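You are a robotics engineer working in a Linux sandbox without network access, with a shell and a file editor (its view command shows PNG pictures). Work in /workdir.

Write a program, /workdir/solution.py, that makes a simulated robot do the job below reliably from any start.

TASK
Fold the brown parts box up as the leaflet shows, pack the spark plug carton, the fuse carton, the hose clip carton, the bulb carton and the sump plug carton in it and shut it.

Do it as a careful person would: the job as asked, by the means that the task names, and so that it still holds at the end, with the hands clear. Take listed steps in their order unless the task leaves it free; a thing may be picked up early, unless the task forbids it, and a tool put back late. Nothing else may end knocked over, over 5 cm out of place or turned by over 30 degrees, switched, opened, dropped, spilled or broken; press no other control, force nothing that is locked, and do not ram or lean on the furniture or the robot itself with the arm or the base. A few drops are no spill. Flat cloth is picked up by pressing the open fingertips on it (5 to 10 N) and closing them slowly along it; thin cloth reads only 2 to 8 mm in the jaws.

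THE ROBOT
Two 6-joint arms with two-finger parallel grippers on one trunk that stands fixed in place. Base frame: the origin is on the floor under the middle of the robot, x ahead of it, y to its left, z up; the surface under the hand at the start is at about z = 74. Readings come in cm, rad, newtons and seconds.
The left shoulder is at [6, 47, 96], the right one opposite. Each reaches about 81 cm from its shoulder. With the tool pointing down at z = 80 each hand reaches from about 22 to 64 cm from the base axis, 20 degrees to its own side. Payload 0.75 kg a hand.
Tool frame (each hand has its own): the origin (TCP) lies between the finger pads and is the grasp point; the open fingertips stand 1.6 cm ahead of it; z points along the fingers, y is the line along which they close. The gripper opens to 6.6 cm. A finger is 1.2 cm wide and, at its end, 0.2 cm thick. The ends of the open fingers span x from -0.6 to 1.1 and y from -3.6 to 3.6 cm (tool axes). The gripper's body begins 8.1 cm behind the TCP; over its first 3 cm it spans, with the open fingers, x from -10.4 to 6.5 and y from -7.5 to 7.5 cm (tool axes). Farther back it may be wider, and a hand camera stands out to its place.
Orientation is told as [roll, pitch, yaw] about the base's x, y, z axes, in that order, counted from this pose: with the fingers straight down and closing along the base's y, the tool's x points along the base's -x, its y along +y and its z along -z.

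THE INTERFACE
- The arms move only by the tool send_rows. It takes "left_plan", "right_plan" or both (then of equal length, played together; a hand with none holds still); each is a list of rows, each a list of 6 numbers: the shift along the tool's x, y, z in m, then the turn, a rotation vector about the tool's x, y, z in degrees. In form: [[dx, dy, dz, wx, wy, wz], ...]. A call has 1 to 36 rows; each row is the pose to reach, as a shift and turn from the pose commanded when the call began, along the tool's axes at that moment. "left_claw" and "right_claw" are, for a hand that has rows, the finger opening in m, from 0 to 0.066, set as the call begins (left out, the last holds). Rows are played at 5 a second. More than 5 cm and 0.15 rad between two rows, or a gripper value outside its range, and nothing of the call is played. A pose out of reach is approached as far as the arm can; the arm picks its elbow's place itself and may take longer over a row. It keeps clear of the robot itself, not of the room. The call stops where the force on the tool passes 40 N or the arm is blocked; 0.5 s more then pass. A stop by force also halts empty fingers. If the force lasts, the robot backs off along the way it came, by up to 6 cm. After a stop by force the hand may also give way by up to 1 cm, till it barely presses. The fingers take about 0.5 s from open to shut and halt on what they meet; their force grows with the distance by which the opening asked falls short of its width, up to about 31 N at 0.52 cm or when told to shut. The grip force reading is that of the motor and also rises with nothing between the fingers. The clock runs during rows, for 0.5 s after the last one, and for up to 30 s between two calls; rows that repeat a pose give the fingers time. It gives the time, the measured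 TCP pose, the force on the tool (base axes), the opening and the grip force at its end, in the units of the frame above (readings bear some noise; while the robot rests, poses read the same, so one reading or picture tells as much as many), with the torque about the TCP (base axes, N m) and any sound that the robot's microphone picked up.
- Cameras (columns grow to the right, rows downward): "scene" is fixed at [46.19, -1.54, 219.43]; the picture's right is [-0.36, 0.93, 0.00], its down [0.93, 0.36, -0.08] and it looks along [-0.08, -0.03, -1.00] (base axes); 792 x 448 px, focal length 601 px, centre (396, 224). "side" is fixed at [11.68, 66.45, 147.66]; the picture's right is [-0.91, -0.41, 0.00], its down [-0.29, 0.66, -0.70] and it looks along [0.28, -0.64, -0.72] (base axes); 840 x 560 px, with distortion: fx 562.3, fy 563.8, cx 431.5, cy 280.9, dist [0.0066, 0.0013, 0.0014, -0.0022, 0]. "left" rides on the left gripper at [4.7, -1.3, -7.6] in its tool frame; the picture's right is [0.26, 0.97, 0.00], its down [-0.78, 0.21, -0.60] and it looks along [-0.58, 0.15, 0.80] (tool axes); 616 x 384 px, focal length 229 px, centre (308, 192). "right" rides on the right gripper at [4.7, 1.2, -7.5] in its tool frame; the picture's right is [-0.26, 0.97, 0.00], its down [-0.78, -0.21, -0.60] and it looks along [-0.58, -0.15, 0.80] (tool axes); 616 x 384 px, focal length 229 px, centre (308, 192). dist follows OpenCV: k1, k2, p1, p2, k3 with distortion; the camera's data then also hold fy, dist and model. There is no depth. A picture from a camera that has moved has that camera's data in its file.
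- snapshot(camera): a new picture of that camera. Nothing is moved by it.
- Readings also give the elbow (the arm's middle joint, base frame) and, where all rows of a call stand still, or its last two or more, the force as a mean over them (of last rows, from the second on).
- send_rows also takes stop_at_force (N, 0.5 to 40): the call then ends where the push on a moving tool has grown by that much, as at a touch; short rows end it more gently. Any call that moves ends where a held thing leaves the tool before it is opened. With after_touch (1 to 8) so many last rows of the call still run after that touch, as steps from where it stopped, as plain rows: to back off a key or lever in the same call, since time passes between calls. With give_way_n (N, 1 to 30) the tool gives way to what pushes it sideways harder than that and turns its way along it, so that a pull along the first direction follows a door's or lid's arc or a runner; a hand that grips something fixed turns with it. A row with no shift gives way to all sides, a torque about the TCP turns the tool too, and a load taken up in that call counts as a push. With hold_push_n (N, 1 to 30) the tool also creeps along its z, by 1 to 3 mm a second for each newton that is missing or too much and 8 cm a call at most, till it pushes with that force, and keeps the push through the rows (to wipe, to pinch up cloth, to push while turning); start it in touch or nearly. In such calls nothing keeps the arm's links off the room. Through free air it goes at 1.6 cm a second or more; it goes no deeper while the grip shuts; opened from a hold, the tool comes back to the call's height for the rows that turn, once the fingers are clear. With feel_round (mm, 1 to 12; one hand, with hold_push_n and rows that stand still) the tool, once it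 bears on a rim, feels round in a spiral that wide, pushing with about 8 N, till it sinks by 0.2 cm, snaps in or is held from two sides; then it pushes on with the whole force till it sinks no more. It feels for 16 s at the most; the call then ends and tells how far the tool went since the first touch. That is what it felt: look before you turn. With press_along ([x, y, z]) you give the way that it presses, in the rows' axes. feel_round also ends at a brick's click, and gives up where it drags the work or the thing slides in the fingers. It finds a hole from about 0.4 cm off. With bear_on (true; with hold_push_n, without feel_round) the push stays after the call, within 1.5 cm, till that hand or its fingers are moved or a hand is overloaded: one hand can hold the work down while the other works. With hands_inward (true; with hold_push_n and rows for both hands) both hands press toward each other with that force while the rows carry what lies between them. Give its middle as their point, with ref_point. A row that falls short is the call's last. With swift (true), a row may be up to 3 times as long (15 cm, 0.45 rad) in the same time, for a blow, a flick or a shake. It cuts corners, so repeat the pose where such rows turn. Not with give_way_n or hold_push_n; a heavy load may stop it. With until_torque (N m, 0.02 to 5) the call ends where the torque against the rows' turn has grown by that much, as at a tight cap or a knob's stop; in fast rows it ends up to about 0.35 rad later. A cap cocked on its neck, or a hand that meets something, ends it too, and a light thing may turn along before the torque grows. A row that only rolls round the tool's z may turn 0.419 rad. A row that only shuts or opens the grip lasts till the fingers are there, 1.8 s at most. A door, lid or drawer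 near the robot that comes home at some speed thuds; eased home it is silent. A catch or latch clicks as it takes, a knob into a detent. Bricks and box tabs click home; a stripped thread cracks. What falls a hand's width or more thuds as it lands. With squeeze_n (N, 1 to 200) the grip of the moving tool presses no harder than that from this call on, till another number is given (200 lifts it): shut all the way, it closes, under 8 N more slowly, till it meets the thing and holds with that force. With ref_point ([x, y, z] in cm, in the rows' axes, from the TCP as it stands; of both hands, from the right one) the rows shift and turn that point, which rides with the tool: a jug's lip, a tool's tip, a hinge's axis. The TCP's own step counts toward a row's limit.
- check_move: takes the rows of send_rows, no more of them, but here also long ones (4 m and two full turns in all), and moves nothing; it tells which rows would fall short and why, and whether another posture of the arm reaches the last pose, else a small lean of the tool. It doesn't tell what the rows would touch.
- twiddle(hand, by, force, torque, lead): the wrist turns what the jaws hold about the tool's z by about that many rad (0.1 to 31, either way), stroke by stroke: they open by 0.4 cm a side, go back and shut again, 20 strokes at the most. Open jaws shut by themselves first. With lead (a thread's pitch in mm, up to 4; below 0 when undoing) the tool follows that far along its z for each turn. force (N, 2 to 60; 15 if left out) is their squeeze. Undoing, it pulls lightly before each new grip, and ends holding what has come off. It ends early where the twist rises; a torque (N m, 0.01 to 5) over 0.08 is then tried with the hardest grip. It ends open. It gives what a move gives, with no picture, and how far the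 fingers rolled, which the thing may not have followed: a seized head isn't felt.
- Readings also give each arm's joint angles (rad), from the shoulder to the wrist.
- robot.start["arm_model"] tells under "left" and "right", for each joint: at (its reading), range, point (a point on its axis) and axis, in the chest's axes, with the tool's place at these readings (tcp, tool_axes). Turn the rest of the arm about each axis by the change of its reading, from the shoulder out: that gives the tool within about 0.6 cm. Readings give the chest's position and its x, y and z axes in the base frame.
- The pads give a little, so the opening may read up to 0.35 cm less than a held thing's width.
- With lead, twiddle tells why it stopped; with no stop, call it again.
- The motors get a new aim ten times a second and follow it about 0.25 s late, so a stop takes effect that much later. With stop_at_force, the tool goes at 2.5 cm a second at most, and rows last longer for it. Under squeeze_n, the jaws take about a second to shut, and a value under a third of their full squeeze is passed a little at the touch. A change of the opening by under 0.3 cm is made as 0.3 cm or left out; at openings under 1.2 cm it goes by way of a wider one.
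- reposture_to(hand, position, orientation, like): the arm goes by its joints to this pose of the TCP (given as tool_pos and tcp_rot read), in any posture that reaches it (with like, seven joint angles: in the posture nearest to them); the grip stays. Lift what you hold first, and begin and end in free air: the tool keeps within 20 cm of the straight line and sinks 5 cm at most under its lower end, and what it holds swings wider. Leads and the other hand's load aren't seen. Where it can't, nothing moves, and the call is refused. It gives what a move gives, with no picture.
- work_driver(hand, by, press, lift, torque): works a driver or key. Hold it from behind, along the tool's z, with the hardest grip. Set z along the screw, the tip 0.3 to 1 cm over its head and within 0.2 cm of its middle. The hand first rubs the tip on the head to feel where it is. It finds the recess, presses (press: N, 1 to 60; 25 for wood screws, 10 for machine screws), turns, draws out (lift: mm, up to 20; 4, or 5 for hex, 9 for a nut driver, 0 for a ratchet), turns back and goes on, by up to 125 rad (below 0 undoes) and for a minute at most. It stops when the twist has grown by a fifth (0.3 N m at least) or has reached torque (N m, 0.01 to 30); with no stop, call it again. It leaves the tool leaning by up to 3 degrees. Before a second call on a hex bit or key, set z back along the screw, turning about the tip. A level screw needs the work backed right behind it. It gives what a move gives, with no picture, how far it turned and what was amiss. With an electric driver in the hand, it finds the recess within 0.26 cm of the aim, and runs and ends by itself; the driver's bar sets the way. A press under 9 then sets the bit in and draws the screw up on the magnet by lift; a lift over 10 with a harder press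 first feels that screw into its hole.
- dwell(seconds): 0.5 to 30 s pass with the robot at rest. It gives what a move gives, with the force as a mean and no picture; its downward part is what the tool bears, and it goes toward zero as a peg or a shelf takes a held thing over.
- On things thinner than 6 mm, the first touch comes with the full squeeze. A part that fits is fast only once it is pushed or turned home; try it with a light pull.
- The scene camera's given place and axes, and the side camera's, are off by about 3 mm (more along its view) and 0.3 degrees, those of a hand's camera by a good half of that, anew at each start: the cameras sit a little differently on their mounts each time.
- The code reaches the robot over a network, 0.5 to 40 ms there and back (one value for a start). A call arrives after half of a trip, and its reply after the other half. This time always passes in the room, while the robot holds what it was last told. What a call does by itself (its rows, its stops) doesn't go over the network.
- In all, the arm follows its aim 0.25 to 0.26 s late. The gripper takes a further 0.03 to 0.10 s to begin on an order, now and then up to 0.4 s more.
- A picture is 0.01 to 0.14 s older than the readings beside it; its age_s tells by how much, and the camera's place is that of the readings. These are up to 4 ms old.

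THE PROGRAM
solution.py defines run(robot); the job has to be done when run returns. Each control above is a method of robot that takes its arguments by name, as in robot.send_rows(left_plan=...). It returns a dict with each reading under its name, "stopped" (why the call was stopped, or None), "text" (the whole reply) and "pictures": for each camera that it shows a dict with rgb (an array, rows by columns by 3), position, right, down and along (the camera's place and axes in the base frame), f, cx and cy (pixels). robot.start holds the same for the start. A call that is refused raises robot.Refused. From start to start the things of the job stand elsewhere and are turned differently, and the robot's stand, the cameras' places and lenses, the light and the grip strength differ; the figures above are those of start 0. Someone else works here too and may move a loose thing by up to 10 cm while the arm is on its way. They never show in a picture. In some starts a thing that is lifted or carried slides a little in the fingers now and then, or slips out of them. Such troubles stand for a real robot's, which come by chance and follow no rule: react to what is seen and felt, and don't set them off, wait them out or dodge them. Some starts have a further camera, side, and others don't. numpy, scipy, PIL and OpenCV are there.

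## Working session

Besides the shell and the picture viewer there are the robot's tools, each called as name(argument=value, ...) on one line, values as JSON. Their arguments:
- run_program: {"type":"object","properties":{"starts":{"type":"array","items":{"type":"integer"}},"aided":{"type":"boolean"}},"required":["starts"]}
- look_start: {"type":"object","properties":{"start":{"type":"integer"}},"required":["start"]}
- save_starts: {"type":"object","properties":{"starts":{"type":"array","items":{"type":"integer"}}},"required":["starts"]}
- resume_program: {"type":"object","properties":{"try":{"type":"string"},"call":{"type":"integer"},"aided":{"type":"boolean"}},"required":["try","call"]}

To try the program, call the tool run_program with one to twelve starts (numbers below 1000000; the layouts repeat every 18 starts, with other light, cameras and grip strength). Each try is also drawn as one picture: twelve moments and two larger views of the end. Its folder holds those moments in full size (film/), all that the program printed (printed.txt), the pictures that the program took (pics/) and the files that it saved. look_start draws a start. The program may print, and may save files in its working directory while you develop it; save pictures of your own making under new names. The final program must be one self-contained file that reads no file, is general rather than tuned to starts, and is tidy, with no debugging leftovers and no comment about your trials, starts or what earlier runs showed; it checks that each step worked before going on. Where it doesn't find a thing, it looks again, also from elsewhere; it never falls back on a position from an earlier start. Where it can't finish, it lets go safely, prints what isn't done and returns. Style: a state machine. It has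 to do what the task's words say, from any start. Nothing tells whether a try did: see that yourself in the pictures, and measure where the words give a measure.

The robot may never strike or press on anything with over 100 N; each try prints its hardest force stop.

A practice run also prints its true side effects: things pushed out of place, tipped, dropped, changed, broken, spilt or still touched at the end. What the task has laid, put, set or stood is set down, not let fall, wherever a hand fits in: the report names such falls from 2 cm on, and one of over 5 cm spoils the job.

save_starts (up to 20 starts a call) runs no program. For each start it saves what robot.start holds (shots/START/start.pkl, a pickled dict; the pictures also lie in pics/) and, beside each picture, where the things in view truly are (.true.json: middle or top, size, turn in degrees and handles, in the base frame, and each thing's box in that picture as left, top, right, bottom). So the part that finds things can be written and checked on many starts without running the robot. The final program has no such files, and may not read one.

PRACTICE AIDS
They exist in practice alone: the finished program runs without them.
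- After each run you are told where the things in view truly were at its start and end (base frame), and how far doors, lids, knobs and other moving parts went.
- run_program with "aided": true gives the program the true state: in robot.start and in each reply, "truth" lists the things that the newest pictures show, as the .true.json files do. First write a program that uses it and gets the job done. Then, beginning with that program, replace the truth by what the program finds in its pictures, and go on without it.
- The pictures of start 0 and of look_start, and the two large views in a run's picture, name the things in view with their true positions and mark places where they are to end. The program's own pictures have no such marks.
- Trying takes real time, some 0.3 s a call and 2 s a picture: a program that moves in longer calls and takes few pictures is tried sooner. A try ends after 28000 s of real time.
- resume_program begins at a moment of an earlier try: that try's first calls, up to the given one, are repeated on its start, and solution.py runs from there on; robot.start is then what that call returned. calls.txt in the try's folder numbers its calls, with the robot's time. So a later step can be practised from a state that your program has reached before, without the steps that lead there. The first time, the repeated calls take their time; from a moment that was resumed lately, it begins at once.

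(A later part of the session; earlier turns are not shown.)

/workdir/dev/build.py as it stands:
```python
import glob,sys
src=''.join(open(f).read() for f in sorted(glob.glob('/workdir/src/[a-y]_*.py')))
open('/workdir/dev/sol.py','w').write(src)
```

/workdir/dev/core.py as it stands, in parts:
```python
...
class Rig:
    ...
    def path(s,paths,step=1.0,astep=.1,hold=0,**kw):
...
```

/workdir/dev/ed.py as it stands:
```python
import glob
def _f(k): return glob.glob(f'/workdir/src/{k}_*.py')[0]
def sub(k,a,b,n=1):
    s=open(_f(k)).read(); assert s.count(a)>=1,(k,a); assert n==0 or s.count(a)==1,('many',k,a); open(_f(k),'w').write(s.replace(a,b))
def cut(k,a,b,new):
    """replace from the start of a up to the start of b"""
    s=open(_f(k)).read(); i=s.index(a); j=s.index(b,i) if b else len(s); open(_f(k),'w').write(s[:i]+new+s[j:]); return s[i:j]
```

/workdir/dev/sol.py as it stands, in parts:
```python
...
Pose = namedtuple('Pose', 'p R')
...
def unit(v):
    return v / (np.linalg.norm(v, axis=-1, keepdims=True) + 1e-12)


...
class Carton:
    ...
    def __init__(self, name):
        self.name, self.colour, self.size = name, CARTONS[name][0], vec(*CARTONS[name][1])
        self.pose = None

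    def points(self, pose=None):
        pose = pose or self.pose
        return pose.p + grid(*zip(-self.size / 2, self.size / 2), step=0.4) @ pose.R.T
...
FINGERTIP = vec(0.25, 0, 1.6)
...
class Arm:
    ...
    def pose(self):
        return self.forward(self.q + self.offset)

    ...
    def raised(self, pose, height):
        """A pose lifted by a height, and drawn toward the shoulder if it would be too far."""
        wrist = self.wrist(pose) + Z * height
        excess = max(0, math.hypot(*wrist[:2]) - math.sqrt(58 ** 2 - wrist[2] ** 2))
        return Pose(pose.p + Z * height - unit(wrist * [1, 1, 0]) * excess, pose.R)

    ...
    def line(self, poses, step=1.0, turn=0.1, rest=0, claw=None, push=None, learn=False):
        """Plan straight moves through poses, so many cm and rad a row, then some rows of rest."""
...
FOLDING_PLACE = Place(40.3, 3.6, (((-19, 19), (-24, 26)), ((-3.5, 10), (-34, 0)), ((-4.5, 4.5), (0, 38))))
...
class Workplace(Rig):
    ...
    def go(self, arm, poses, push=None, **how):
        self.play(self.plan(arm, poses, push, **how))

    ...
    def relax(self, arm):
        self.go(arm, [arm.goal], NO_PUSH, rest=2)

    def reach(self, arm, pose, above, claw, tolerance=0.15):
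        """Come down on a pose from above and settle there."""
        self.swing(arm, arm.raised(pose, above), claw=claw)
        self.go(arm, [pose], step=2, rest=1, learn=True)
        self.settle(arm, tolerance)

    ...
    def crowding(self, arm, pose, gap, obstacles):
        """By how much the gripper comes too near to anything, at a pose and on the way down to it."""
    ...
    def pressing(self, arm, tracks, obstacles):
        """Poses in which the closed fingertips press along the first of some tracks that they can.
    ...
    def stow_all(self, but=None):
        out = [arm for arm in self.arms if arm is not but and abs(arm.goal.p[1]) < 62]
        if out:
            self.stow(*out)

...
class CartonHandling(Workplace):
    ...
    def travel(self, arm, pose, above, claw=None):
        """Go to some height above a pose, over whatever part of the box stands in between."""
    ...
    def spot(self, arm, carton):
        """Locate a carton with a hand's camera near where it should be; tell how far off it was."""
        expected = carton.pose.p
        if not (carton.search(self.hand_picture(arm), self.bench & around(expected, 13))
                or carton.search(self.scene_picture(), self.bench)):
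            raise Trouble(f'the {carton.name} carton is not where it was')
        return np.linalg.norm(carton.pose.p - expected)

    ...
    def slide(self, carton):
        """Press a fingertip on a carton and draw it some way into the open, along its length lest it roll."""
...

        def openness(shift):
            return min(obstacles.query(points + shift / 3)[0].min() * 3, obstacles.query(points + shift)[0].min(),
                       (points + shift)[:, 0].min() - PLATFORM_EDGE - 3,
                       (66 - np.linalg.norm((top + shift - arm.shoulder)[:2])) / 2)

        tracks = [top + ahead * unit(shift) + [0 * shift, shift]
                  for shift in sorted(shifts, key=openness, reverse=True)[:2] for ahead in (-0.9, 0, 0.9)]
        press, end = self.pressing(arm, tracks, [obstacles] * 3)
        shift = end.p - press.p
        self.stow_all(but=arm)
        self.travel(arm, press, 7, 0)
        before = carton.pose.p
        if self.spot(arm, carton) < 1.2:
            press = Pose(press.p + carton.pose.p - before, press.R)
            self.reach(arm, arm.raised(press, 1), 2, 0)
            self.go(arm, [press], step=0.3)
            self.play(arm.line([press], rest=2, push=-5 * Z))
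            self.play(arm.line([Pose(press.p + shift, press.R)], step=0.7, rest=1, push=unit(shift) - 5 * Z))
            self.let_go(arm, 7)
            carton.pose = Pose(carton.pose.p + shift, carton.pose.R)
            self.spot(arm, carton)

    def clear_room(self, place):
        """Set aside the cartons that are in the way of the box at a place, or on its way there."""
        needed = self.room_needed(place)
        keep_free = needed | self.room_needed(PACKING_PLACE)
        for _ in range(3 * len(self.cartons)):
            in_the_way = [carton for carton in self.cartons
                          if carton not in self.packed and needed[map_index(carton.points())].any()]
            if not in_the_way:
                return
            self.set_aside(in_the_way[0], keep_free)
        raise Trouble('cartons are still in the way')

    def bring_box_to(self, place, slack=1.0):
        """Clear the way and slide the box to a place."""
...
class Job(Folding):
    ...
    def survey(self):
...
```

```bash
cd /workdir/dev; cat > e4.py <<'E'
from ed import *
sub('b','''        self.pose = None

    def points''','''        self.pose = None
        self.balked = False  # whether it stayed behind when it was last slid

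    def points''')
E
python e4.py; python build.py; awk 'length>120' sol.py; python dry2.py 0 13 | tail -3; cat > stub.py <<'E'
import sys; sys.path.insert(0,'/workdir/dev')
from devjob import *
@practice
def run(g):
    g.survey()
    play=g.play
    def spy(*plans,**o):
        play(*plans,**o)
        a=plans[0].arm
        if a.goal.p[2]<79 and a.push.any():
            tip=a.pose.p+a.pose.R@FINGERTIP
            print('   n',g.robot.n,'tip',tip,'goal tip',a.goal.p+a.goal.R@FINGERTIP,'F',a.force,'push',a.push,'q',a.q)
    g.play=spy
    for k in range(2): g.slide(g.cartons[0])
    g.bring_box_to(FOLDING_PLACE)
    g.stow_all()
E
cp stub.py ../solution.py
```

```text
start 13
The box is folded, packed and shut.
  t 1015 calls 539 pics 124 cpu 37 ['fuse:l:0.1', 'SLIDE hose clip', 'SLIDE hose clip', 'hose clip:l:0.3', 'SLIDE spark plug', 'SLIDE spark plug', 'spark plug:l:2.0', 'fuse:l:2.0', 'hose clip:l:0.3', 'bulb:r:2.0', 'sump plug:r:1.4']
```

run_program(starts=[67,211,229,247,265,283], aided=true)

```text
start 67: the program ran to its end; ended at 198 s after 129 calls; force stops 0; side effects: none; picture: runs/089_start67/film.png
truly, at the start (base frame, cm): brown parts box middle [41.0, -6.7, 74.1], turned 158.0 degrees; spark plug carton middle [63.8, 8.3, 75.1], turned -98.0 degrees; brown parts box inside top [41.0, -6.9, 74.3], turned 158.0 degrees; fuse carton middle [45.0, 23.2, 75.0], turned 165.0 degrees; hose clip carton middle [21.8, 28.9, 75.2], turned -90.0 degrees; bulb carton middle [42.5, -44.6, 75.1], turned 72.0 degrees; sump plug carton middle [25.9, -45.2, 75.1], turned -138.0 degrees; brown parts box right front ear middle [32.9, 7.3, 74.1], turned to -0.0 degrees (shut 90.0, open 0.0); brown parts box lid middle [33.7,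 -24.9, 74.1], turned to -0.0 degrees (shut 90.0, open 0.0); brown parts box back wall middle [37.3, -16.1, 74.1], turned to -0.0 degrees (shut 90.0, open 0.0); brown parts box left lid wing middle [44.5, -29.6, 74.1], turned to 0.0 degrees (shut 90.0, open 0.0); brown parts box lid flap middle [30.4, -33.4, 74.1], turned to 0.0 degrees (shut 90.0, open 0.0); brown parts box wall top middle [45.9, 5.4, 74.1], turned to -0.0 degrees (shut 90.0, open 0.0); brown parts box right lid wing middle [22.8, -20.9, 74.1], turned to 0.0 degrees (shut 90.0, open 0.0); brown parts box inner wall middle [47.0, 8.1, 74.1], turned to -0.0 degrees (shut 90.0, open 0.0); brown parts box left back ear middle [49.2, -20.8, 74.1], turned to 0.0 degrees (shut 90.0, open 0.0)
truly, at the end (base frame, cm): brown parts box middle [40.9, 3.6, 74.2], turned -179.0 degrees; spark plug carton middle [64.8, 16.4, 75.1], turned -97.0 degrees; brown parts box inside top [40.9, 3.5, 74.3], turned -179.0 degrees; fuse carton middle [50.1, 31.9, 75.0], turned 162.0 degrees; hose clip carton middle [26.2, 35.3, 75.2], turned -89.0 degrees; bulb carton middle [42.5, -44.6, 75.1], turned 72.0 degrees; sump plug carton middle [25.9, -45.2, 75.1], turned -138.0 degrees; amber lens middle [37.8, 66.2, 75.9], turned -90.0 degrees; clear lens middle [37.8, 75.9, 75.9], turned -90.0 degrees; red lens middle [37.8, 85.6, 75.9], turned -90.0 degrees; chrome bezel middle [48.8, 74.6, 76.0], turned -90.0 degrees; bezel rest middle [48.8, 74.6, 74.8], turned -90.0 degrees
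truly, parts that move: brown parts box right front ear turns from 90 (shut) to 0 (open) degrees: -0 at the start, -0 to -0 on the way, 0 at the end; brown parts box lid turns from 90 (shut) to 0 (open) degrees: -0 at the start, -0 to -0 on the way, -0 at the end; brown parts box back wall turns from 90 (shut) to 0 (open) degrees: -0 at the start, -0 to -0 on the way, 0 at the end; brown parts box left lid wing turns from 90 (shut) to 0 (open) degrees: 0 at the start, 0 to 0.2 on the way, 0.2 at the end; brown parts box lid flap turns from 90 (shut) to 0 (open) degrees: 0 at the start, 0 to 0.2 on the way, 0.2 at the end; brown parts box wall top turns from 90 (shut) to 0 (open) degrees: -0 at the start, -0.2 to -0 on the way, -0.2 at the end; brown parts box right lid wing turns from 90 (shut) to 0 (open) degrees: 0 at the start, 0 to 0.4 on the way, 0.4 at the end; brown parts box inner wall turns from 90 (shut) to 0 (open) degrees: -0 at the start, -0 to 0.2 on the way, 0.2 at the end

start 211: the program ran to its end; ended at 87 s after 38 calls; force stops 0; side effects: none; picture: runs/089_start211/film.png
truly, at the start (base frame, cm): brown parts box middle [41.0, -6.7, 74.1], turned 158.0 degrees; spark plug carton middle [63.8, 8.3, 75.1], turned -98.0 degrees; brown parts box inside top [41.0, -6.9, 74.3], turned 158.0 degrees; fuse carton middle [45.0, 23.2, 75.0], turned 165.0 degrees; hose clip carton middle [21.8, 28.9, 75.2], turned -90.0 degrees; bulb carton middle [42.5, -44.6, 75.1], turned 72.0 degrees; sump plug carton middle [25.9, -45.2, 75.1], turned -138.0 degrees; brown parts box right front ear middle [32.9, 7.3, 74.1], turned to -0.0 degrees (shut 90.0, open 0.0); brown parts box right side middle [29.1, -2.0, 74.1], turned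 to 0.0 degrees (shut 90.0, open 0.0); brown parts box front wall middle [44.8, 2.6, 74.1], turned to -0.0 degrees (shut 90.0, open 0.0); brown parts box wall top middle [45.9, 5.4, 74.1], turned to -0.0 degrees (shut 90.0, open 0.0); brown parts box inner wall middle [47.0, 8.1, 74.1], turned to -0.0 degrees (shut 90.0, open 0.0); brown parts box lid middle [33.7, -24.9, 74.1], turned to -0.0 degrees (shut 90.0, open 0.0); brown parts box back wall middle [37.3, -16.1, 74.1], turned to -0.0 degrees (shut 90.0, open 0.0); brown parts box left lid wing middle [44.5, -29.6, 74.1], turned to 0.0 degrees (shut 90.0, open 0.0); brown parts box left back ear middle [49.2, -20.8, 74.1], turned to 0.0 degrees (shut 90.0, open 0.0)
truly, at the end (base frame, cm): brown parts box middle [41.0, -6.7, 74.1], turned 158.0 degrees; spark plug carton middle [63.8, 8.3, 75.1], turned -98.0 degrees; brown parts box inside top [41.0, -6.9, 74.3], turned 158.0 degrees; fuse carton middle [45.0, 23.2, 75.0], turned 165.0 degrees; hose clip carton middle [21.8, 28.9, 75.2], turned -90.0 degrees; bulb carton middle [42.5, -44.6, 75.1], turned 72.0 degrees; sump plug carton middle [25.9, -45.2, 75.1], turned -138.0 degrees; brown parts box left front ear middle [56.6, -2.2, 74.1], turned to -0.0 degrees (shut 90.0, open 0.0); brown parts box inner wall middle [47.0, 8.1, 74.1], turned to -0.0 degrees (shut 90.0, open 0.0); brown parts box wall top middle [45.9, 5.4, 74.1], turned to -0.0 degrees (shut 90.0, open 0.0); brown parts box front wall middle [44.8, 2.6, 74.1], turned to -0.0 degrees (shut 90.0, open 0.0); brown parts box left side middle [52.9, -11.5, 74.1], turned to 0.0 degrees (shut 90.0, open 0.0); brown parts box right front ear middle [32.9, 7.3, 74.1], turned to -0.0 degrees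 (shut 90.0, open 0.0); leaflet middle [72.9, -23.7, 87.3], turned -106.0 degrees; brown parts box left back ear middle [49.2, -20.8, 74.1], turned to 0.0 degrees (shut 90.0, open 0.0); brown parts box back wall middle [37.3, -16.1, 74.1], turned to -0.0 degrees (shut 90.0, open 0.0)
truly, parts that move: brown parts box right front ear turns from 90 (shut) to 0 (open) degrees: -0 at the start, -0 to -0 on the way, -0 at the end; brown parts box right side turns from 90 (shut) to 0 (open) degrees: 0 at the start, 0 to 0 on the way, 0 at the end; brown parts box front wall turns from 90 (shut) to 0 (open) degrees: -0 at the start, -0 to -0 on the way, -0 at the end; brown parts box wall top turns from 90 (shut) to 0 (open) degrees: -0 at the start, -0 to -0 on the way, -0 at the end; brown parts box inner wall turns from 90 (shut) to 0 (open) degrees: -0 at the start, -0 to -0 on the way, -0 at the end; brown parts box lid turns from 90 (shut) to 0 (open) degrees: -0 at the start, -0 to -0 on the way, -0 at the end; brown parts box back wall turns from 90 (shut) to 0 (open) degrees: -0 at the start, -0 to -0 on the way, -0 at the end; brown parts box left lid wing turns from 90 (shut) to 0 (open) degrees: 0 at the start, 0 to 0 on the way, 0 at the end

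start 229: the program ran to its end; ended at 192 s after 122 calls; force stops 0; side effects: none; picture: runs/089_start229/film.png
truly, at the start (base frame, cm): brown parts box middle [41.0, -6.7, 74.1], turned 158.0 degrees; spark plug carton middle [63.8, 8.3, 75.1], turned -98.0 degrees; brown parts box inside top [41.0, -6.9, 74.3], turned 158.0 degrees; fuse carton middle [45.0, 23.2, 75.0], turned 165.0 degrees; hose clip carton middle [21.8, 28.9, 75.2], turned -90.0 degrees; bulb carton middle [42.5, -44.6, 75.1], turned 72.0 degrees; sump plug carton middle [25.9, -45.2, 75.1], turned -138.0 degrees; brown parts box back wall middle [37.3, -16.1, 74.1], turned to -0.0 degrees (shut 90.0, open 0.0); brown parts box lid middle [33.7, -24.9, 74.1], turned to -0.0 degrees (shut 90.0, open 0.0); brown parts box left back ear middle [49.2, -20.8, 74.1], turned to 0.0 degrees (shut 90.0, open 0.0); brown parts box left lid wing middle [44.5, -29.6, 74.1], turned to 0.0 degrees (shut 90.0, open 0.0); brown parts box right lid wing middle [22.8, -20.9, 74.1], turned to 0.0 degrees (shut 90.0, open 0.0); brown parts box right back ear middle [25.4, -11.3, 74.1], turned to 0.0 degrees (shut 90.0, open 0.0); brown parts box lid flap middle [30.4, -33.4, 74.1], turned to 0.0 degrees (shut 90.0, open 0.0); brown parts box left side middle [52.9, -11.5, 74.1], turned to 0.0 degrees (shut 90.0, open 0.0); brown parts box right front ear middle [32.9, 7.3, 74.1], turned to -0.0 degrees (shut 90.0, open 0.0)
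truly, at the end (base frame, cm): brown parts box middle [40.8, 3.0, 74.2], turned -177.0 degrees; spark plug carton middle [65.5, 16.8, 75.1], turned -97.0 degrees; brown parts box inside top [40.9, 2.9, 74.3], turned -177.0 degrees; fuse carton middle [50.1, 31.9, 75.0], turned 163.0 degrees; hose clip carton middle [26.0, 36.0, 75.2], turned -90.0 degrees; bulb carton middle [42.5, -44.6, 75.1], turned 72.0 degrees; sump plug carton middle [25.9, -45.2, 75.1], turned -138.0 degrees; amber lens middle [37.8, 66.2, 75.9], turned -90.0 degrees; clear lens middle [37.8, 75.9, 75.9], turned -90.0 degrees; red lens middle [37.8, 85.6, 75.9], turned -90.0 degrees; chrome bezel middle [48.8, 74.6, 76.0], turned -90.0 degrees; bezel rest middle [48.8, 74.6, 74.8], turned -90.0 degrees
truly, parts that move: brown parts box back wall turns from 90 (shut) to 0 (open) degrees: -0 at the start, -0 to -0 on the way, -0 at the end; brown parts box lid turns from 90 (shut) to 0 (open) degrees: -0 at the start, -0 to -0 on the way, 0 at the end; brown parts box left back ear turns from 90 (shut) to 0 (open) degrees: 0 at the start, 0 to 0 on the way, 0 at the end; brown parts box left lid wing turns from 90 (shut) to 0 (open) degrees: 0 at the start, 0 to 0.2 on the way, 0.2 at the end; brown parts box right lid wing turns from 90 (shut) to 0 (open) degrees: 0 at the start, 0 to 0.4 on the way, 0.4 at the end; brown parts box right back ear turns from 90 (shut) to 0 (open) degrees: 0 at the start, 0 to 0.1 on the way, 0.1 at the end; brown parts box lid flap turns from 90 (shut) to 0 (open) degrees: 0 at the start, 0 to 0.1 on the way, 0.1 at the end; brown parts box left side turns from 90 (shut) to 0 (open) degrees: 0 at the start, 0 to 0 on the way, 0 at the end

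start 247: the program ran to its end; ended at 87 s after 38 calls; force stops 0; side effects: none; picture: runs/089_start247/film.png
truly, at the start (base frame, cm): brown parts box middle [41.0, -6.7, 74.1], turned 158.0 degrees; spark plug carton middle [63.8, 8.3, 75.1], turned -98.0 degrees; brown parts box inside top [41.0, -6.9, 74.3], turned 158.0 degrees; fuse carton middle [45.0, 23.2, 75.0], turned 165.0 degrees; hose clip carton middle [21.8, 28.9, 75.2], turned -90.0 degrees; bulb carton middle [42.5, -44.6, 75.1], turned 72.0 degrees; sump plug carton middle [25.9, -45.2, 75.1], turned -138.0 degrees; brown parts box lid middle [33.7, -24.9, 74.1], turned to -0.0 degrees (shut 90.0, open 0.0); brown parts box back wall middle [37.3, -16.1, 74.1], turned to -0.0 degrees (shut 90.0, open 0.0); brown parts box left lid wing middle [44.5, -29.6, 74.1], turned to 0.0 degrees (shut 90.0, open 0.0); brown parts box right front ear middle [32.9, 7.3, 74.1], turned to -0.0 degrees (shut 90.0, open 0.0); brown parts box left back ear middle [49.2, -20.8, 74.1], turned to 0.0 degrees (shut 90.0, open 0.0); brown parts box lid flap middle [30.4, -33.4, 74.1], turned to 0.0 degrees (shut 90.0, open 0.0); brown parts box right lid wing middle [22.8, -20.9, 74.1], turned to 0.0 degrees (shut 90.0, open 0.0); brown parts box right side middle [29.1, -2.0, 74.1], turned to 0.0 degrees (shut 90.0, open 0.0); brown parts box right back ear middle [25.4, -11.3, 74.1], turned to 0.0 degrees (shut 90.0, open 0.0)
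truly, at the end (base frame, cm): brown parts box middle [41.0, -6.7, 74.1], turned 158.0 degrees; spark plug carton middle [63.8, 8.3, 75.1], turned -98.0 degrees; brown parts box inside top [41.0, -6.9, 74.3], turned 158.0 degrees; fuse carton middle [45.0, 23.2, 75.0], turned 165.0 degrees; hose clip carton middle [21.8, 28.9, 75.2], turned -90.0 degrees; bulb carton middle [42.5, -44.6, 75.1], turned 72.0 degrees; sump plug carton middle [25.9, -45.2, 75.1], turned -138.0 degrees; brown parts box left front ear middle [56.6, -2.2, 74.1], turned to -0.0 degrees (shut 90.0, open 0.0); brown parts box inner wall middle [47.0, 8.1, 74.1], turned to -0.0 degrees (shut 90.0, open 0.0); brown parts box wall top middle [45.9, 5.4, 74.1], turned to -0.0 degrees (shut 90.0, open 0.0); brown parts box front wall middle [44.8, 2.6, 74.1], turned to -0.0 degrees (shut 90.0, open 0.0); brown parts box left side middle [52.9, -11.5, 74.1], turned to 0.0 degrees (shut 90.0, open 0.0); leaflet middle [72.9, -23.7, 87.3], turned -106.0 degrees; brown parts box right front ear middle [32.9, 7.3, 74.1], turned to -0.0 degrees (shut 90.0, open 0.0); brown parts box left back ear middle [49.2, -20.8, 74.1], turned to 0.0 degrees (shut 90.0, open 0.0); brown parts box back wall middle [37.3, -16.1, 74.1], turned to -0.0 degrees (shut 90.0, open 0.0)
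truly, parts that move: brown parts box lid turns from 90 (shut) to 0 (open) degrees: -0 at the start, -0 to -0 on the way, -0 at the end; brown parts box back wall turns from 90 (shut) to 0 (open) degrees: -0 at the start, -0 to -0 on the way, -0 at the end; brown parts box left lid wing turns from 90 (shut) to 0 (open) degrees: 0 at the start, 0 to 0 on the way, 0 at the end; brown parts box right front ear turns from 90 (shut) to 0 (open) degrees: -0 at the start, -0 to -0 on the way, -0 at the end; brown parts box left back ear turns from 90 (shut) to 0 (open) degrees: 0 at the start, 0 to 0 on the way, 0 at the end; brown parts box lid flap turns from 90 (shut) to 0 (open) degrees: 0 at the start, 0 to 0 on the way, 0 at the end; brown parts box right lid wing turns from 90 (shut) to 0 (open) degrees: 0 at the start, 0 to 0 on the way, 0 at the end; brown parts box right side turns from 90 (shut) to 0 (open) degrees: 0 at the start, 0 to 0 on the way, 0 at the end

start 265: the program ran to its end; ended at 220 s after 135 calls; force stops 0; side effects: none; picture: runs/089_start265/film.png
truly, at the start (base frame, cm): brown parts box middle [41.0, -6.7, 74.1], turned 158.0 degrees; spark plug carton middle [63.8, 8.3, 75.1], turned -98.0 degrees; brown parts box inside top [41.0, -6.9, 74.3], turned 158.0 degrees; fuse carton middle [45.0, 23.2, 75.0], turned 165.0 degrees; hose clip carton middle [21.8, 28.9, 75.2], turned -90.0 degrees; bulb carton middle [42.5, -44.6, 75.1], turned 72.0 degrees; sump plug carton middle [25.9, -45.2, 75.1], turned -138.0 degrees; brown parts box left lid wing middle [44.5, -29.6, 74.1], turned to 0.0 degrees (shut 90.0, open 0.0); brown parts box lid middle [33.7, -24.9, 74.1], turned to -0.0 degrees (shut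 90.0, open 0.0); brown parts box lid flap middle [30.4, -33.4, 74.1], turned to 0.0 degrees (shut 90.0, open 0.0); brown parts box left back ear middle [49.2, -20.8, 74.1], turned to 0.0 degrees (shut 90.0, open 0.0); brown parts box back wall middle [37.3, -16.1, 74.1], turned to -0.0 degrees (shut 90.0, open 0.0); brown parts box right front ear middle [32.9, 7.3, 74.1], turned to -0.0 degrees (shut 90.0, open 0.0); brown parts box right lid wing middle [22.8, -20.9, 74.1], turned to 0.0 degrees (shut 90.0, open 0.0); brown parts box right side middle [29.1, -2.0, 74.1], turned to 0.0 degrees (shut 90.0, open 0.0); brown parts box front wall middle [44.8, 2.6, 74.1], turned to -0.0 degrees (shut 90.0, open 0.0)
truly, at the end (base frame, cm): brown parts box middle [41.2, 3.9, 74.2], turned 179.0 degrees; spark plug carton middle [65.3, 16.7, 75.1], turned -97.0 degrees; brown parts box inside top [41.2, 3.7, 74.3], turned 179.0 degrees; fuse carton middle [50.0, 32.1, 75.0], turned 161.0 degrees; hose clip carton middle [29.8, 42.0, 75.2], turned 1.0 degrees; bulb carton middle [42.5, -44.6, 75.1], turned 72.0 degrees; sump plug carton middle [25.9, -45.2, 75.1], turned -138.0 degrees; amber lens middle [37.8, 66.2, 75.9], turned -90.0 degrees; clear lens middle [37.8, 75.9, 75.9], turned -90.0 degrees; red lens middle [37.8, 85.6, 75.9], turned -90.0 degrees; chrome bezel middle [48.8, 74.6, 76.0], turned -90.0 degrees; bezel rest middle [48.8, 74.6, 74.8], turned -90.0 degrees
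truly, parts that move: brown parts box left lid wing turns from 90 (shut) to 0 (open) degrees: 0 at the start, 0 to 0.2 on the way, 0.2 at the end; brown parts box lid turns from 90 (shut) to 0 (open) degrees: -0 at the start, -0 to -0 on the way, 0 at the end; brown parts box lid flap turns from 90 (shut) to 0 (open) degrees: 0 at the start, 0 to 0.2 on the way, 0.2 at the end; brown parts box left back ear turns from 90 (shut) to 0 (open) degrees: 0 at the start, 0 to 0 on the way, 0 at the end; brown parts box back wall turns from 90 (shut) to 0 (open) degrees: -0 at the start, -0 to -0 on the way, -0 at the end; brown parts box right front ear turns from 90 (shut) to 0 (open) degrees: -0 at the start, -0 to -0 on the way, 0 at the end; brown parts box right lid wing turns from 90 (shut) to 0 (open) degrees: 0 at the start, 0 to 0.4 on the way, 0.4 at the end; brown parts box right side turns from 90 (shut) to 0 (open) degrees: 0 at the start, 0 to 0 on the way, 0 at the end

start 283: the program ran to its end; ended at 181 s after 111 calls; force stops 0; side effects: none; picture: runs/089_start283/film.png
truly, at the start (base frame, cm): brown parts box middle [41.0, -6.7, 74.1], turned 158.0 degrees; spark plug carton middle [63.8, 8.3, 75.1], turned -98.0 degrees; brown parts box inside top [41.0, -6.9, 74.3], turned 158.0 degrees; fuse carton middle [45.0, 23.2, 75.0], turned 165.0 degrees; hose clip carton middle [21.8, 28.9, 75.2], turned -90.0 degrees; bulb carton middle [42.5, -44.6, 75.1], turned 72.0 degrees; sump plug carton middle [25.9, -45.2, 75.1], turned -138.0 degrees; brown parts box right front ear middle [32.9, 7.3, 74.1], turned to -0.0 degrees (shut 90.0, open 0.0); brown parts box right side middle [29.1, -2.0, 74.1], turned to 0.0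 degrees (shut 90.0, open 0.0); brown parts box front wall middle [44.8, 2.6, 74.1], turned to -0.0 degrees (shut 90.0, open 0.0); brown parts box wall top middle [45.9, 5.4, 74.1], turned to -0.0 degrees (shut 90.0, open 0.0); brown parts box inner wall middle [47.0, 8.1, 74.1], turned to -0.0 degrees (shut 90.0, open 0.0); brown parts box left lid wing middle [44.5, -29.6, 74.1], turned to 0.0 degrees (shut 90.0, open 0.0); brown parts box right back ear middle [25.4, -11.3, 74.1], turned to 0.0 degrees (shut 90.0, open 0.0); brown parts box lid middle [33.7, -24.9, 74.1], turned to -0.0 degrees (shut 90.0, open 0.0); brown parts box lid flap middle [30.4, -33.4, 74.1], turned to 0.0 degrees (shut 90.0, open 0.0)
truly, at the end (base frame, cm): brown parts box middle [41.2, 3.4, 74.2], turned 178.0 degrees; spark plug carton middle [65.0, 16.6, 75.1], turned -98.0 degrees; brown parts box inside top [41.2, 3.2, 74.3], turned 178.0 degrees; fuse carton middle [50.1, 31.8, 75.0], turned 162.0 degrees; hose clip carton middle [26.2, 35.4, 75.2], turned -90.0 degrees; bulb carton middle [42.5, -44.6, 75.1], turned 72.0 degrees; sump plug carton middle [25.9, -45.2, 75.1], turned -138.0 degrees; amber lens middle [37.8, 66.2, 75.9], turned -90.0 degrees; clear lens middle [37.8, 75.9, 75.9], turned -90.0 degrees; red lens middle [37.8, 85.6, 75.9], turned -90.0 degrees; chrome bezel middle [48.8, 74.6, 76.0], turned -90.0 degrees; bezel rest middle [48.8, 74.6, 74.8], turned -90.0 degrees
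truly, parts that move: brown parts box right front ear turns from 90 (shut) to 0 (open) degrees: -0 at the start, -0 to -0 on the way, 0 at the end; brown parts box right side turns from 90 (shut) to 0 (open) degrees: 0 at the start, 0 to 0 on the way, 0 at the end; brown parts box front wall turns from 90 (shut) to 0 (open) degrees: -0 at the start, -0 to -0 on the way, 0 at the end; brown parts box wall top turns from 90 (shut) to 0 (open) degrees: -0 at the start, -0.1 to -0 on the way, -0 at the end; brown parts box inner wall turns from 90 (shut) to 0 (open) degrees: -0 at the start, -0 to 0.1 on the way, 0 at the end; brown parts box left lid wing turns from 90 (shut) to 0 (open) degrees: 0 at the start, 0 to 0.3 on the way, 0.3 at the end; brown parts box right back ear turns from 90 (shut) to 0 (open) degrees: 0 at the start, 0 to 0 on the way, 0 at the end; brown parts box lid turns from 90 (shut) to 0 (open) degrees: -0 at the start, -0 to 0.1 on the way, 0 at the end
```

```bash
cd /workdir; cp dev/sol_087.py solution.py; for n in 67 211 229 265; do echo == $n; sed -n '/^slide/,$p' runs/089_start$n/out.txt | cut -c1-190 | head -34; done
```

```text
== 67
slide['spark plug'] @34 t=71
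      spot@37 moved 0.1 spark plug [63.74  8.31 75.15] [9.  2.3 2.3] err [-0.06  0.01  0.05] -1 tilt 0
   n 44 tip [64.57  7.34 76.85] goal tip [64.67  7.78 76.76] F [-0.4  0.1  6.3] push [ 0.  0. -5.] q [ 0.72  1.13  0.86 -0.92  0.62  1.45]
   n 45 tip [61.34 15.74 75.5 ] goal tip [61.52 15.13 76.76] F [ 3.3 -1.4 -1.7] push [-0.39  0.92 -5.  ] q [ 0.64  0.91  1.39 -1.34  0.46  1.89]
      spot@49 moved 8.1 spark plug [63.75  8.22 75.15] [9.  2.3 2.3] err [-0.05 -0.08  0.05] 2 tilt 0
slide['spark plug'] @49 t=99
      spot@52 moved 0.2 spark plug [63.54  8.25 75.15] [9.  2.3 2.3] err [-0.26 -0.05  0.05] -0 tilt 0
   n 59 tip [64.06  7.7  76.54] goal tip [64.02  7.84 76.55] F [-1.7  0.9  6.6] push [ 0.  0. -5.] q [0.58 1.15 0.67 0.04 0.76 0.68]
   n 60 tip [64.93 15.93 76.43] goal tip [64.88 15.8  76.55] F [ 3.7 -3.5  2.2] push [ 0.11  0.99 -5.  ] q [0.44 0.99 1.01 0.17 0.6  0.46]
      spot@63 moved 0.3 spark plug [64.59 16.41 75.15] [9.  2.3 2.3] err [-0.21  0.01  0.05] -0 tilt 0
set_aside['fuse'] @63 t=117
  transfer['fuse'] @63 t=117
      spot@66 moved 0.1 fuse [44.84 23.26 75.  ] [7.  2.8 2. ] err [-0.16  0.06  0.  ] 0 tilt 0
    set_down['fuse'] @74 t=131
      spot@87 moved 0.1 fuse [49.86 32.04 75.  ] [7.  2.8 2. ] err [-0.24  0.14  0.  ] -1 tilt 0
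set_aside['hose clip'] @87 t=144
  slide['hose clip'] @87 t=144
      spot@90 moved 0.4 hose clip [21.44 29.11 75.2 ] [6.5 3.4 2.4] err [-0.36  0.21  0.  ] -1 tilt 0
   n 96 tip [20.44 28.76 76.49] goal tip [20.52 28.66 76.44] F [-0.4 -1.3 10.1] push [ 0.  0. -5.] q [ 0.53  0.15  2.65  1.04  0.46 -0.4 ]
   n 97 tip [24.69 35.13 76.45] goal tip [24.93 35.33 76.44] F [-2.8 -3.6  8.2] push [ 0.55  0.83 -5.  ] q [ 0.18  0.19  2.58  0.79  0.58 -0.5 ]
      spot@100 moved 0.3 hose clip [25.94 35.45 75.2 ] [6.5 3.4 2.4] err [-0.26  0.15  0.  ] -4 tilt 0
drag_box @100 t=162
      look@105 box [40.81 -6.72] 158.0 err [-0.19 -0.02] 0.0 
   n 107 tip [46.32  7.26 74.37] goal tip [46.69  7.21 74.32] F [-4.1  5.7 16. ] push [ 0.  0. -8.] q [0.68 0.82 1.38 0.39 0.67 0.47]
   n 108 tip [40.7  19.41 74.35] goal tip [40.38 18.87 74.32] F [ 3.4 -3.4  7.3] push [ -2.38   4.4  -11.  ] q [0.53 0.54 1.96 0.68 0.44 0.02]
      look@113 box [40.82  2.88] 175.9 err [-0.18 -0.02] -0.1 
drag_box @113 t=178
      look@118 box [40.84  2.89] 175.9 err [-0.16 -0.01] -0.1 
   n 120 tip [42.09 18.11 74.52] goal tip [42.44 17.86 74.52] F [-6.2  5.8 17.3] push [ 0.  0. -8.] q [ 0.76  0.57  1.9  -0.51  0.43  1.27]
   n 121 tip [40.43 18.92 74.53] goal tip [40.59 18.74 74.52] F [ 5.8 -2.6  8.4] push [ -4.51   2.17 -11.  ] q [ 0.77  0.53  1.98 -0.58  0.4   1.36]
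      look@126 box [40.77  3.67] 180.6 err [-0.13  0.07] -0.4 
end @129 t=198 real 285 cpu 19
== 211
slide['spark plug'] @34 t=71
Traceback (most recent call last):
  File "/workdir/dev/devjob.py", line 93, in run
    try: body(g)
         ~~~~^^^
  File "solution.py", line 14, in run
    for k in range(2): g.slide(g.cartons[0])
                       ~~~~~~~^^^^^^^^^^^^^^
  File "/workdir/dev/devjob.py", line 85, in f
    try: return getattr(Job,name)(s,*a,**k)
                ~~~~~~~~~~~~~~~~~^^^^^^^^^^
  File "/workdir/dev/sol.py", line 1316, in slide
    if self.spot(arm, carton) < 1.2:
       ~~~~~~~~~^^^^^^^^^^^^^
  File "/workdir/dev/devjob.py", line 71, in spot
    r=super().spot(arm,c,*a,**k); print(f'      spot@{s.robot.n} moved {r:.1f}',s.carterr(c)); return r
  File "/workdir/dev/sol.py", line 1207, in spot
    raise Trouble(f'the {carton.name} carton is not where it was')
sol.Trouble: the spark plug carton is not where it was

end @38 t=86 real 111 cpu 10
== 229
slide['spark plug'] @34 t=72
      spot@37 moved 0.1 spark plug [63.67  8.31 75.15] [9.  2.3 2.3] err [-0.13  0.01  0.05] -1 tilt 0
   n 44 tip [64.41  7.6  76.61] goal tip [64.55  7.74 76.76] F [-2.3  2.3  6.4] push [ 0.  0. -5.] q [ 0.72  1.13  0.88 -0.93  0.62  1.47]
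   n 45 tip [61.59 16.01 75.55] goal tip [61.95 15.31 76.76] F [ 3.5 -2.3 -1.9] push [-0.32  0.95 -5.  ] q [ 0.63  0.9   1.39 -1.34  0.44  1.9 ]
      spot@49 moved 7.8 spark plug [63.65  8.48 75.15] [9.  2.3 2.3] err [-0.15  0.18  0.05] -3 tilt 0
slide['spark plug'] @49 t=100
      spot@52 moved 0.3 spark plug [63.45  8.29 75.15] [9.  2.3 2.3] err [-0.35 -0.01  0.05] 0 tilt 0
   n 56 tip [63.9   7.86 76.38] goal tip [63.89  7.89 76.55] F [-1.6  0.5  3.4] push [ 0.  0. -5.] q [0.58 1.14 0.7  0.04 0.74 0.68]
   n 57 tip [65.61 16.25 76.35] goal tip [65.48 15.73 76.55] F [ 5.5 -3.3  0.4] push [ 0.2   0.98 -5.  ] q [0.43 1.   0.98 0.17 0.61 0.46]
      spot@60 moved 0.8 spark plug [65.37 16.85 75.15] [9.  2.3 2.3] err [-0.13  0.05  0.05] -1 tilt 0
set_aside['fuse'] @60 t=114
  transfer['fuse'] @60 t=114
      spot@63 moved 0.1 fuse [44.89 23.29 75.  ] [7.  2.8 2. ] err [-0.11  0.09  0.  ] -0 tilt 0
    set_down['fuse'] @69 t=127
      spot@82 moved 0.1 fuse [49.93 32.03 75.  ] [7.  2.8 2. ] err [-0.17  0.13  0.  ] 1 tilt 0
set_aside['hose clip'] @82 t=140
  slide['hose clip'] @82 t=140
      spot@85 moved 0.3 hose clip [21.69 29.07 75.2 ] [6.5 3.4 2.4] err [-0.11  0.17  0.  ] -1 tilt 0
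   n 89 tip [20.56 28.61 76.45] goal tip [20.8  28.58 76.43] F [-0.9 -0.6  8.9] push [ 0.  0. -5.] q [ 0.53  0.16  2.63  1.02  0.47 -0.38]
   n 90 tip [24.79 35.72 76.39] goal tip [24.82 35.5  76.43] F [-1.9 -0.8  2.6] push [ 0.5   0.86 -5.  ] q [ 0.15  0.19  2.58  0.78  0.59 -0.52]
      spot@93 moved 0.3 hose clip [25.97 36.07 75.2 ] [6.5 3.4 2.4] err [-0.03  0.07  0.  ] -2 tilt 0
drag_box @93 t=156
      look@98 box [40.79 -6.61] 157.9 err [-0.21  0.09] -0.1 
   n 100 tip [46.04  7.31 74.23] goal tip [46.65  7.35 74.32] F [-3.7  2.4 14.7] push [ 0.  0. -8.] q [0.68 0.81 1.39 0.4  0.67 0.46]
   n 101 tip [40.37 19.7  74.23] goal tip [40.38 18.87 74.32] F [ 3.5 -3.5  7.4] push [ -2.39   4.39 -11.  ] q [0.53 0.54 1.97 0.69 0.44 0.01]
      look@106 box [40.35  3.74] 175.8 err [-0.25  0.14] -0.2 
drag_box @106 t=172
      look@111 box [40.39  3.74] 175.8 err [-0.21  0.14] -0.2 
   n 113 tip [41.6  19.04 74.41] goal tip [42.01 18.72 74.52] F [-5.4  3.5 14.2] push [ 0.  0. -8.] q [ 0.75  0.55  1.94 -0.56  0.41  1.31]
   n 114 tip [39.81 18.28 74.47] goal tip [40.56 18.59 74.52] F [ 4.4 -0.2  6.5] push [ -4.98  -0.45 -11.  ] q [ 0.79  0.53  1.98 -0.57  0.4   1.36]
      look@119 box [40.66  3.16] 182.4 err [-0.14  0.16] -0.6 
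end @122 t=192 real 271 cpu 19
== 265
slide['spark plug'] @34 t=72
      spot@37 moved 0.3 spark plug [63.68  8.36 75.15] [9.  2.3 2.3] err [-0.12  0.06  0.05] -2 tilt 0
   n 44 tip [64.59  7.74 76.73] goal tip [64.57  7.8  76.76] F [-1.5  1.5  7.1] push [ 0.  0. -5.] q [ 0.72  1.12  0.88 -0.92  0.61  1.46]
   n 45 tip [61.57 16.16 75.53] goal tip [61.74 15.29 76.76] F [ 2.3 -2.1 -2.6] push [-0.35  0.94 -5.  ] q [ 0.63  0.9   1.4  -1.34  0.44  1.9 ]
      spot@49 moved 8.4 spark plug [63.89  8.01 75.15] [9.  2.3 2.3] err [ 0.09 -0.29  0.05] -3 tilt 0
slide['spark plug'] @49 t=100
      spot@52 moved 0.4 spark plug [63.67  8.32 75.15] [9.  2.3 2.3] err [-0.13  0.02  0.05] -1 tilt 0
   n 56 tip [63.97  7.56 76.63] goal tip [64.03  7.86 76.7 ] F [-0.2 -0.6  8.9] push [ 0.  0. -5.] q [ 0.7   1.14  0.77 -0.61  0.71  1.16]
   n 57 tip [65.47 15.89 76.6 ] goal tip [65.49 15.72 76.7 ] F [ 2.1 -3.5  2.1] push [ 0.18  0.98 -5.  ] q [ 0.57  0.98  1.09 -0.67  0.52  1.17]
      spot@60 moved 0.6 spark plug [65.22 16.76 75.15] [9.  2.3 2.3] err [-0.08  0.06  0.05] -2 tilt 0
set_aside['fuse'] @60 t=115
  transfer['fuse'] @60 t=115
      spot@63 moved 0.1 fuse [44.93 23.26 75.  ] [7.  2.8 2. ] err [-0.07  0.06  0.  ] 1 tilt 0
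    set_down['fuse'] @69 t=129
      spot@79 moved 0.2 fuse [49.96 32.18 75.  ] [7.  2.8 2. ] err [-0.04  0.08  0.  ] 0 tilt 0
set_aside['hose clip'] @79 t=139
  slide['hose clip'] @79 t=139
      spot@82 moved 0.4 hose clip [21.65 29.05 75.2 ] [6.5 3.4 2.4] err [-0.15  0.15  0.  ] -1 tilt 0
   n 86 tip [20.26 29.69 76.52] goal tip [20.47 29.59 76.56] F [ 0.8 -2.   5.4] push [ 0.  0. -5.] q [ 0.51  0.21  2.53  0.68  0.64 -0.07]
   n 87 tip [24.47 23.   76.55] goal tip [24.53 22.7  76.56] F [-3.   3.3  5.7] push [ 0.51 -0.86 -5.  ] q [0.63 0.34 2.26 0.63 0.72 0.14]
      spot@90 moved 0.3 hose clip [25.96 22.21 75.2 ] [6.5 3.4 2.4] err [-0.14  0.11  0.  ] -3 tilt 0
set_aside['hose clip'] @90 t=155
  slide['hose clip'] @90 t=155
      spot@93 moved 0.1 hose clip [26.04 22.26 75.2 ] [6.5 3.4 2.4] err [-0.06  0.16  0.  ] -3 tilt 0
   n 97 tip [25.18 21.88 76.47] goal tip [25.11 21.79 76.44] F [1.7 1.1 9.1] push [ 0.  0. -5.] q [ 0.65  0.29  2.36  0.86  0.52 -0.07]
   n 98 tip [29.17 28.79 76.42] goal tip [29.29 28.61 76.44] F [-2.9 -1.2  6.2] push [ 0.52  0.85 -5.  ] q [ 0.38  0.29  2.36  0.74  0.61 -0.23]
      spot@101 moved 0.3 hose clip [29.95 29.05 75.2 ] [6.5 3.4 2.4] err [-0.05  0.05  0.  ] -2 tilt 0
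set_aside['hose clip'] @101 t=170
  transfer['hose clip'] @101 t=170
      spot@104 moved 0.1 hose clip [30.04 29.02 75.2 ] [6.5 3.4 2.4] err [0.04 0.02 0.  ] -1 tilt 0
    set_down['hose clip'] @110 t=187
      spot@119 moved 0.3 hose clip [29.73 42.17 75.2 ] [6.5 3.4 2.4] err [-0.07  0.17  0.  ] 0 tilt 0
drag_box @119 t=196
      look@124 box [40.87 -6.79] 157.9 err [-0.13 -0.09] -0.1 
```

```bash
cd /workdir/dev; cat > e5.py <<'E'
from ed import *
cut('e','''        press, end = self.pressing(arm, tracks, [obstacles] * 3)''','''    def clear_room(self''','''        press, end = self.pressing(arm, tracks, [obstacles] * 3)
        shift = end.p - press.p
        self.stow_all(but=arm)
        self.travel(arm, self.overlook(arm, press, obstacles), 0, 0)
        before = carton.pose.p
        if self.spot(arm, carton) < 1.2:
            press = Pose(press.p + carton.pose.p - before, press.R)
            self.reach(arm, arm.raised(press, 1), 2, 0)
            self.go(arm, [press], step=0.3)
            self.play(arm.line([press], rest=2, push=-8 * Z))
            self.play(arm.line([Pose(press.p + shift, press.R)], step=0.5, rest=1, push=1.8 * unit(shift) - 8 * Z))
            self.relax(arm)
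            self.go(arm, [arm.raised(arm.goal, 2), self.overlook(arm, arm.goal, obstacles)], step=2, rest=2)
            carton.pose = Pose(carton.pose.p + shift, carton.pose.R)
            carton.balked = self.spot(arm, carton) > 5 and not carton.balked

    def overlook(self, arm, pose, obstacles):
        """A pose from which the hand's camera sees what its fingertips touch in another."""
        backed = Pose(pose.p - 8 * pose.R[:, 2], pose.R)
        return backed if self.crowding(arm, backed, 0, obstacles) < 0 else arm.raised(pose, 7)

''')
E
python e5.py; python build.py; awk 'length>120' sol.py; grep -n "def slide" -A48 sol.py | tail -30; python dry2.py 0 13 | tail -3; sed -i 's/for k in range(2): g.slide/for k in range(3): g.slide/; s/    g.bring_box_to(FOLDING_PLACE)/    g.slide(g.cartons[2])/' stub.py; cp stub.py ../solution.py
```

```text
1309-        tracks = [top + ahead * length * np.sign(shift @ length) - 0.15 * width * (shift @ width) + [0 * shift, shift]
1310-                  for shift in sorted(shifts, key=openness, reverse=True)[:2] for ahead in (-0.5, 0.5, 1.5)]
1311-        press, end = self.pressing(arm, tracks, [obstacles] * 3)
1312-        shift = end.p - press.p
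1313-        self.stow_all(but=arm)
1314-        self.travel(arm, self.overlook(arm, press, obstacles), 0, 0)
1315-        before = carton.pose.p
1316-        if self.spot(arm, carton) < 1.2:
1317-            press = Pose(press.p + carton.pose.p - before, press.R)
1318-            self.reach(arm, arm.raised(press, 1), 2, 0)
1319-            self.go(arm, [press], step=0.3)
1320-            self.play(arm.line([press], rest=2, push=-8 * Z))
1321-            self.play(arm.line([Pose(press.p + shift, press.R)], step=0.5, rest=1, push=1.8 * unit(shift) - 8 * Z))
1322-            self.relax(arm)
1323-            self.go(arm, [arm.raised(arm.goal, 2), self.overlook(arm, arm.goal, obstacles)], step=2, rest=2)
1324-            carton.pose = Pose(carton.pose.p + shift, carton.pose.R)
1325-            carton.balked = self.spot(arm, carton) > 5 and not carton.balked
1326-
1327-    def overlook(self, arm, pose, obstacles):
1328-        """A pose from which the hand's camera sees what its fingertips touch in another."""
1329-        backed = Pose(pose.p - 8 * pose.R[:, 2], pose.R)
1330-        return backed if self.crowding(arm, backed, 0, obstacles) < 0 else arm.raised(pose, 7)
1331-
1332-    def clear_room(self, place):
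1333-        """Set aside the cartons that are in the way of the box at a place, or on its way there."""
1334-        needed = self.room_needed(place)
1335-        keep_free = needed | self.room_needed(PACKING_PLACE)
1336-        for _ in range(3 * len(self.cartons)):
1337-            in_the_way = [carton for carton in self.cartons
1338-                          if carton not in self.packed and needed[map_index(carton.points())].any()]
start 13
The box is folded, packed and shut.
  t 1021 calls 539 pics 124 cpu 26 ['fuse:l:0.1', 'SLIDE hose clip', 'SLIDE hose clip', 'hose clip:l:0.3', 'SLIDE spark plug', 'SLIDE spark plug', 'spark plug:l:2.0', 'fuse:l:2.0', 'hose clip:l:0.3', 'bulb:r:2.0', 'sump plug:r:1.4']
```

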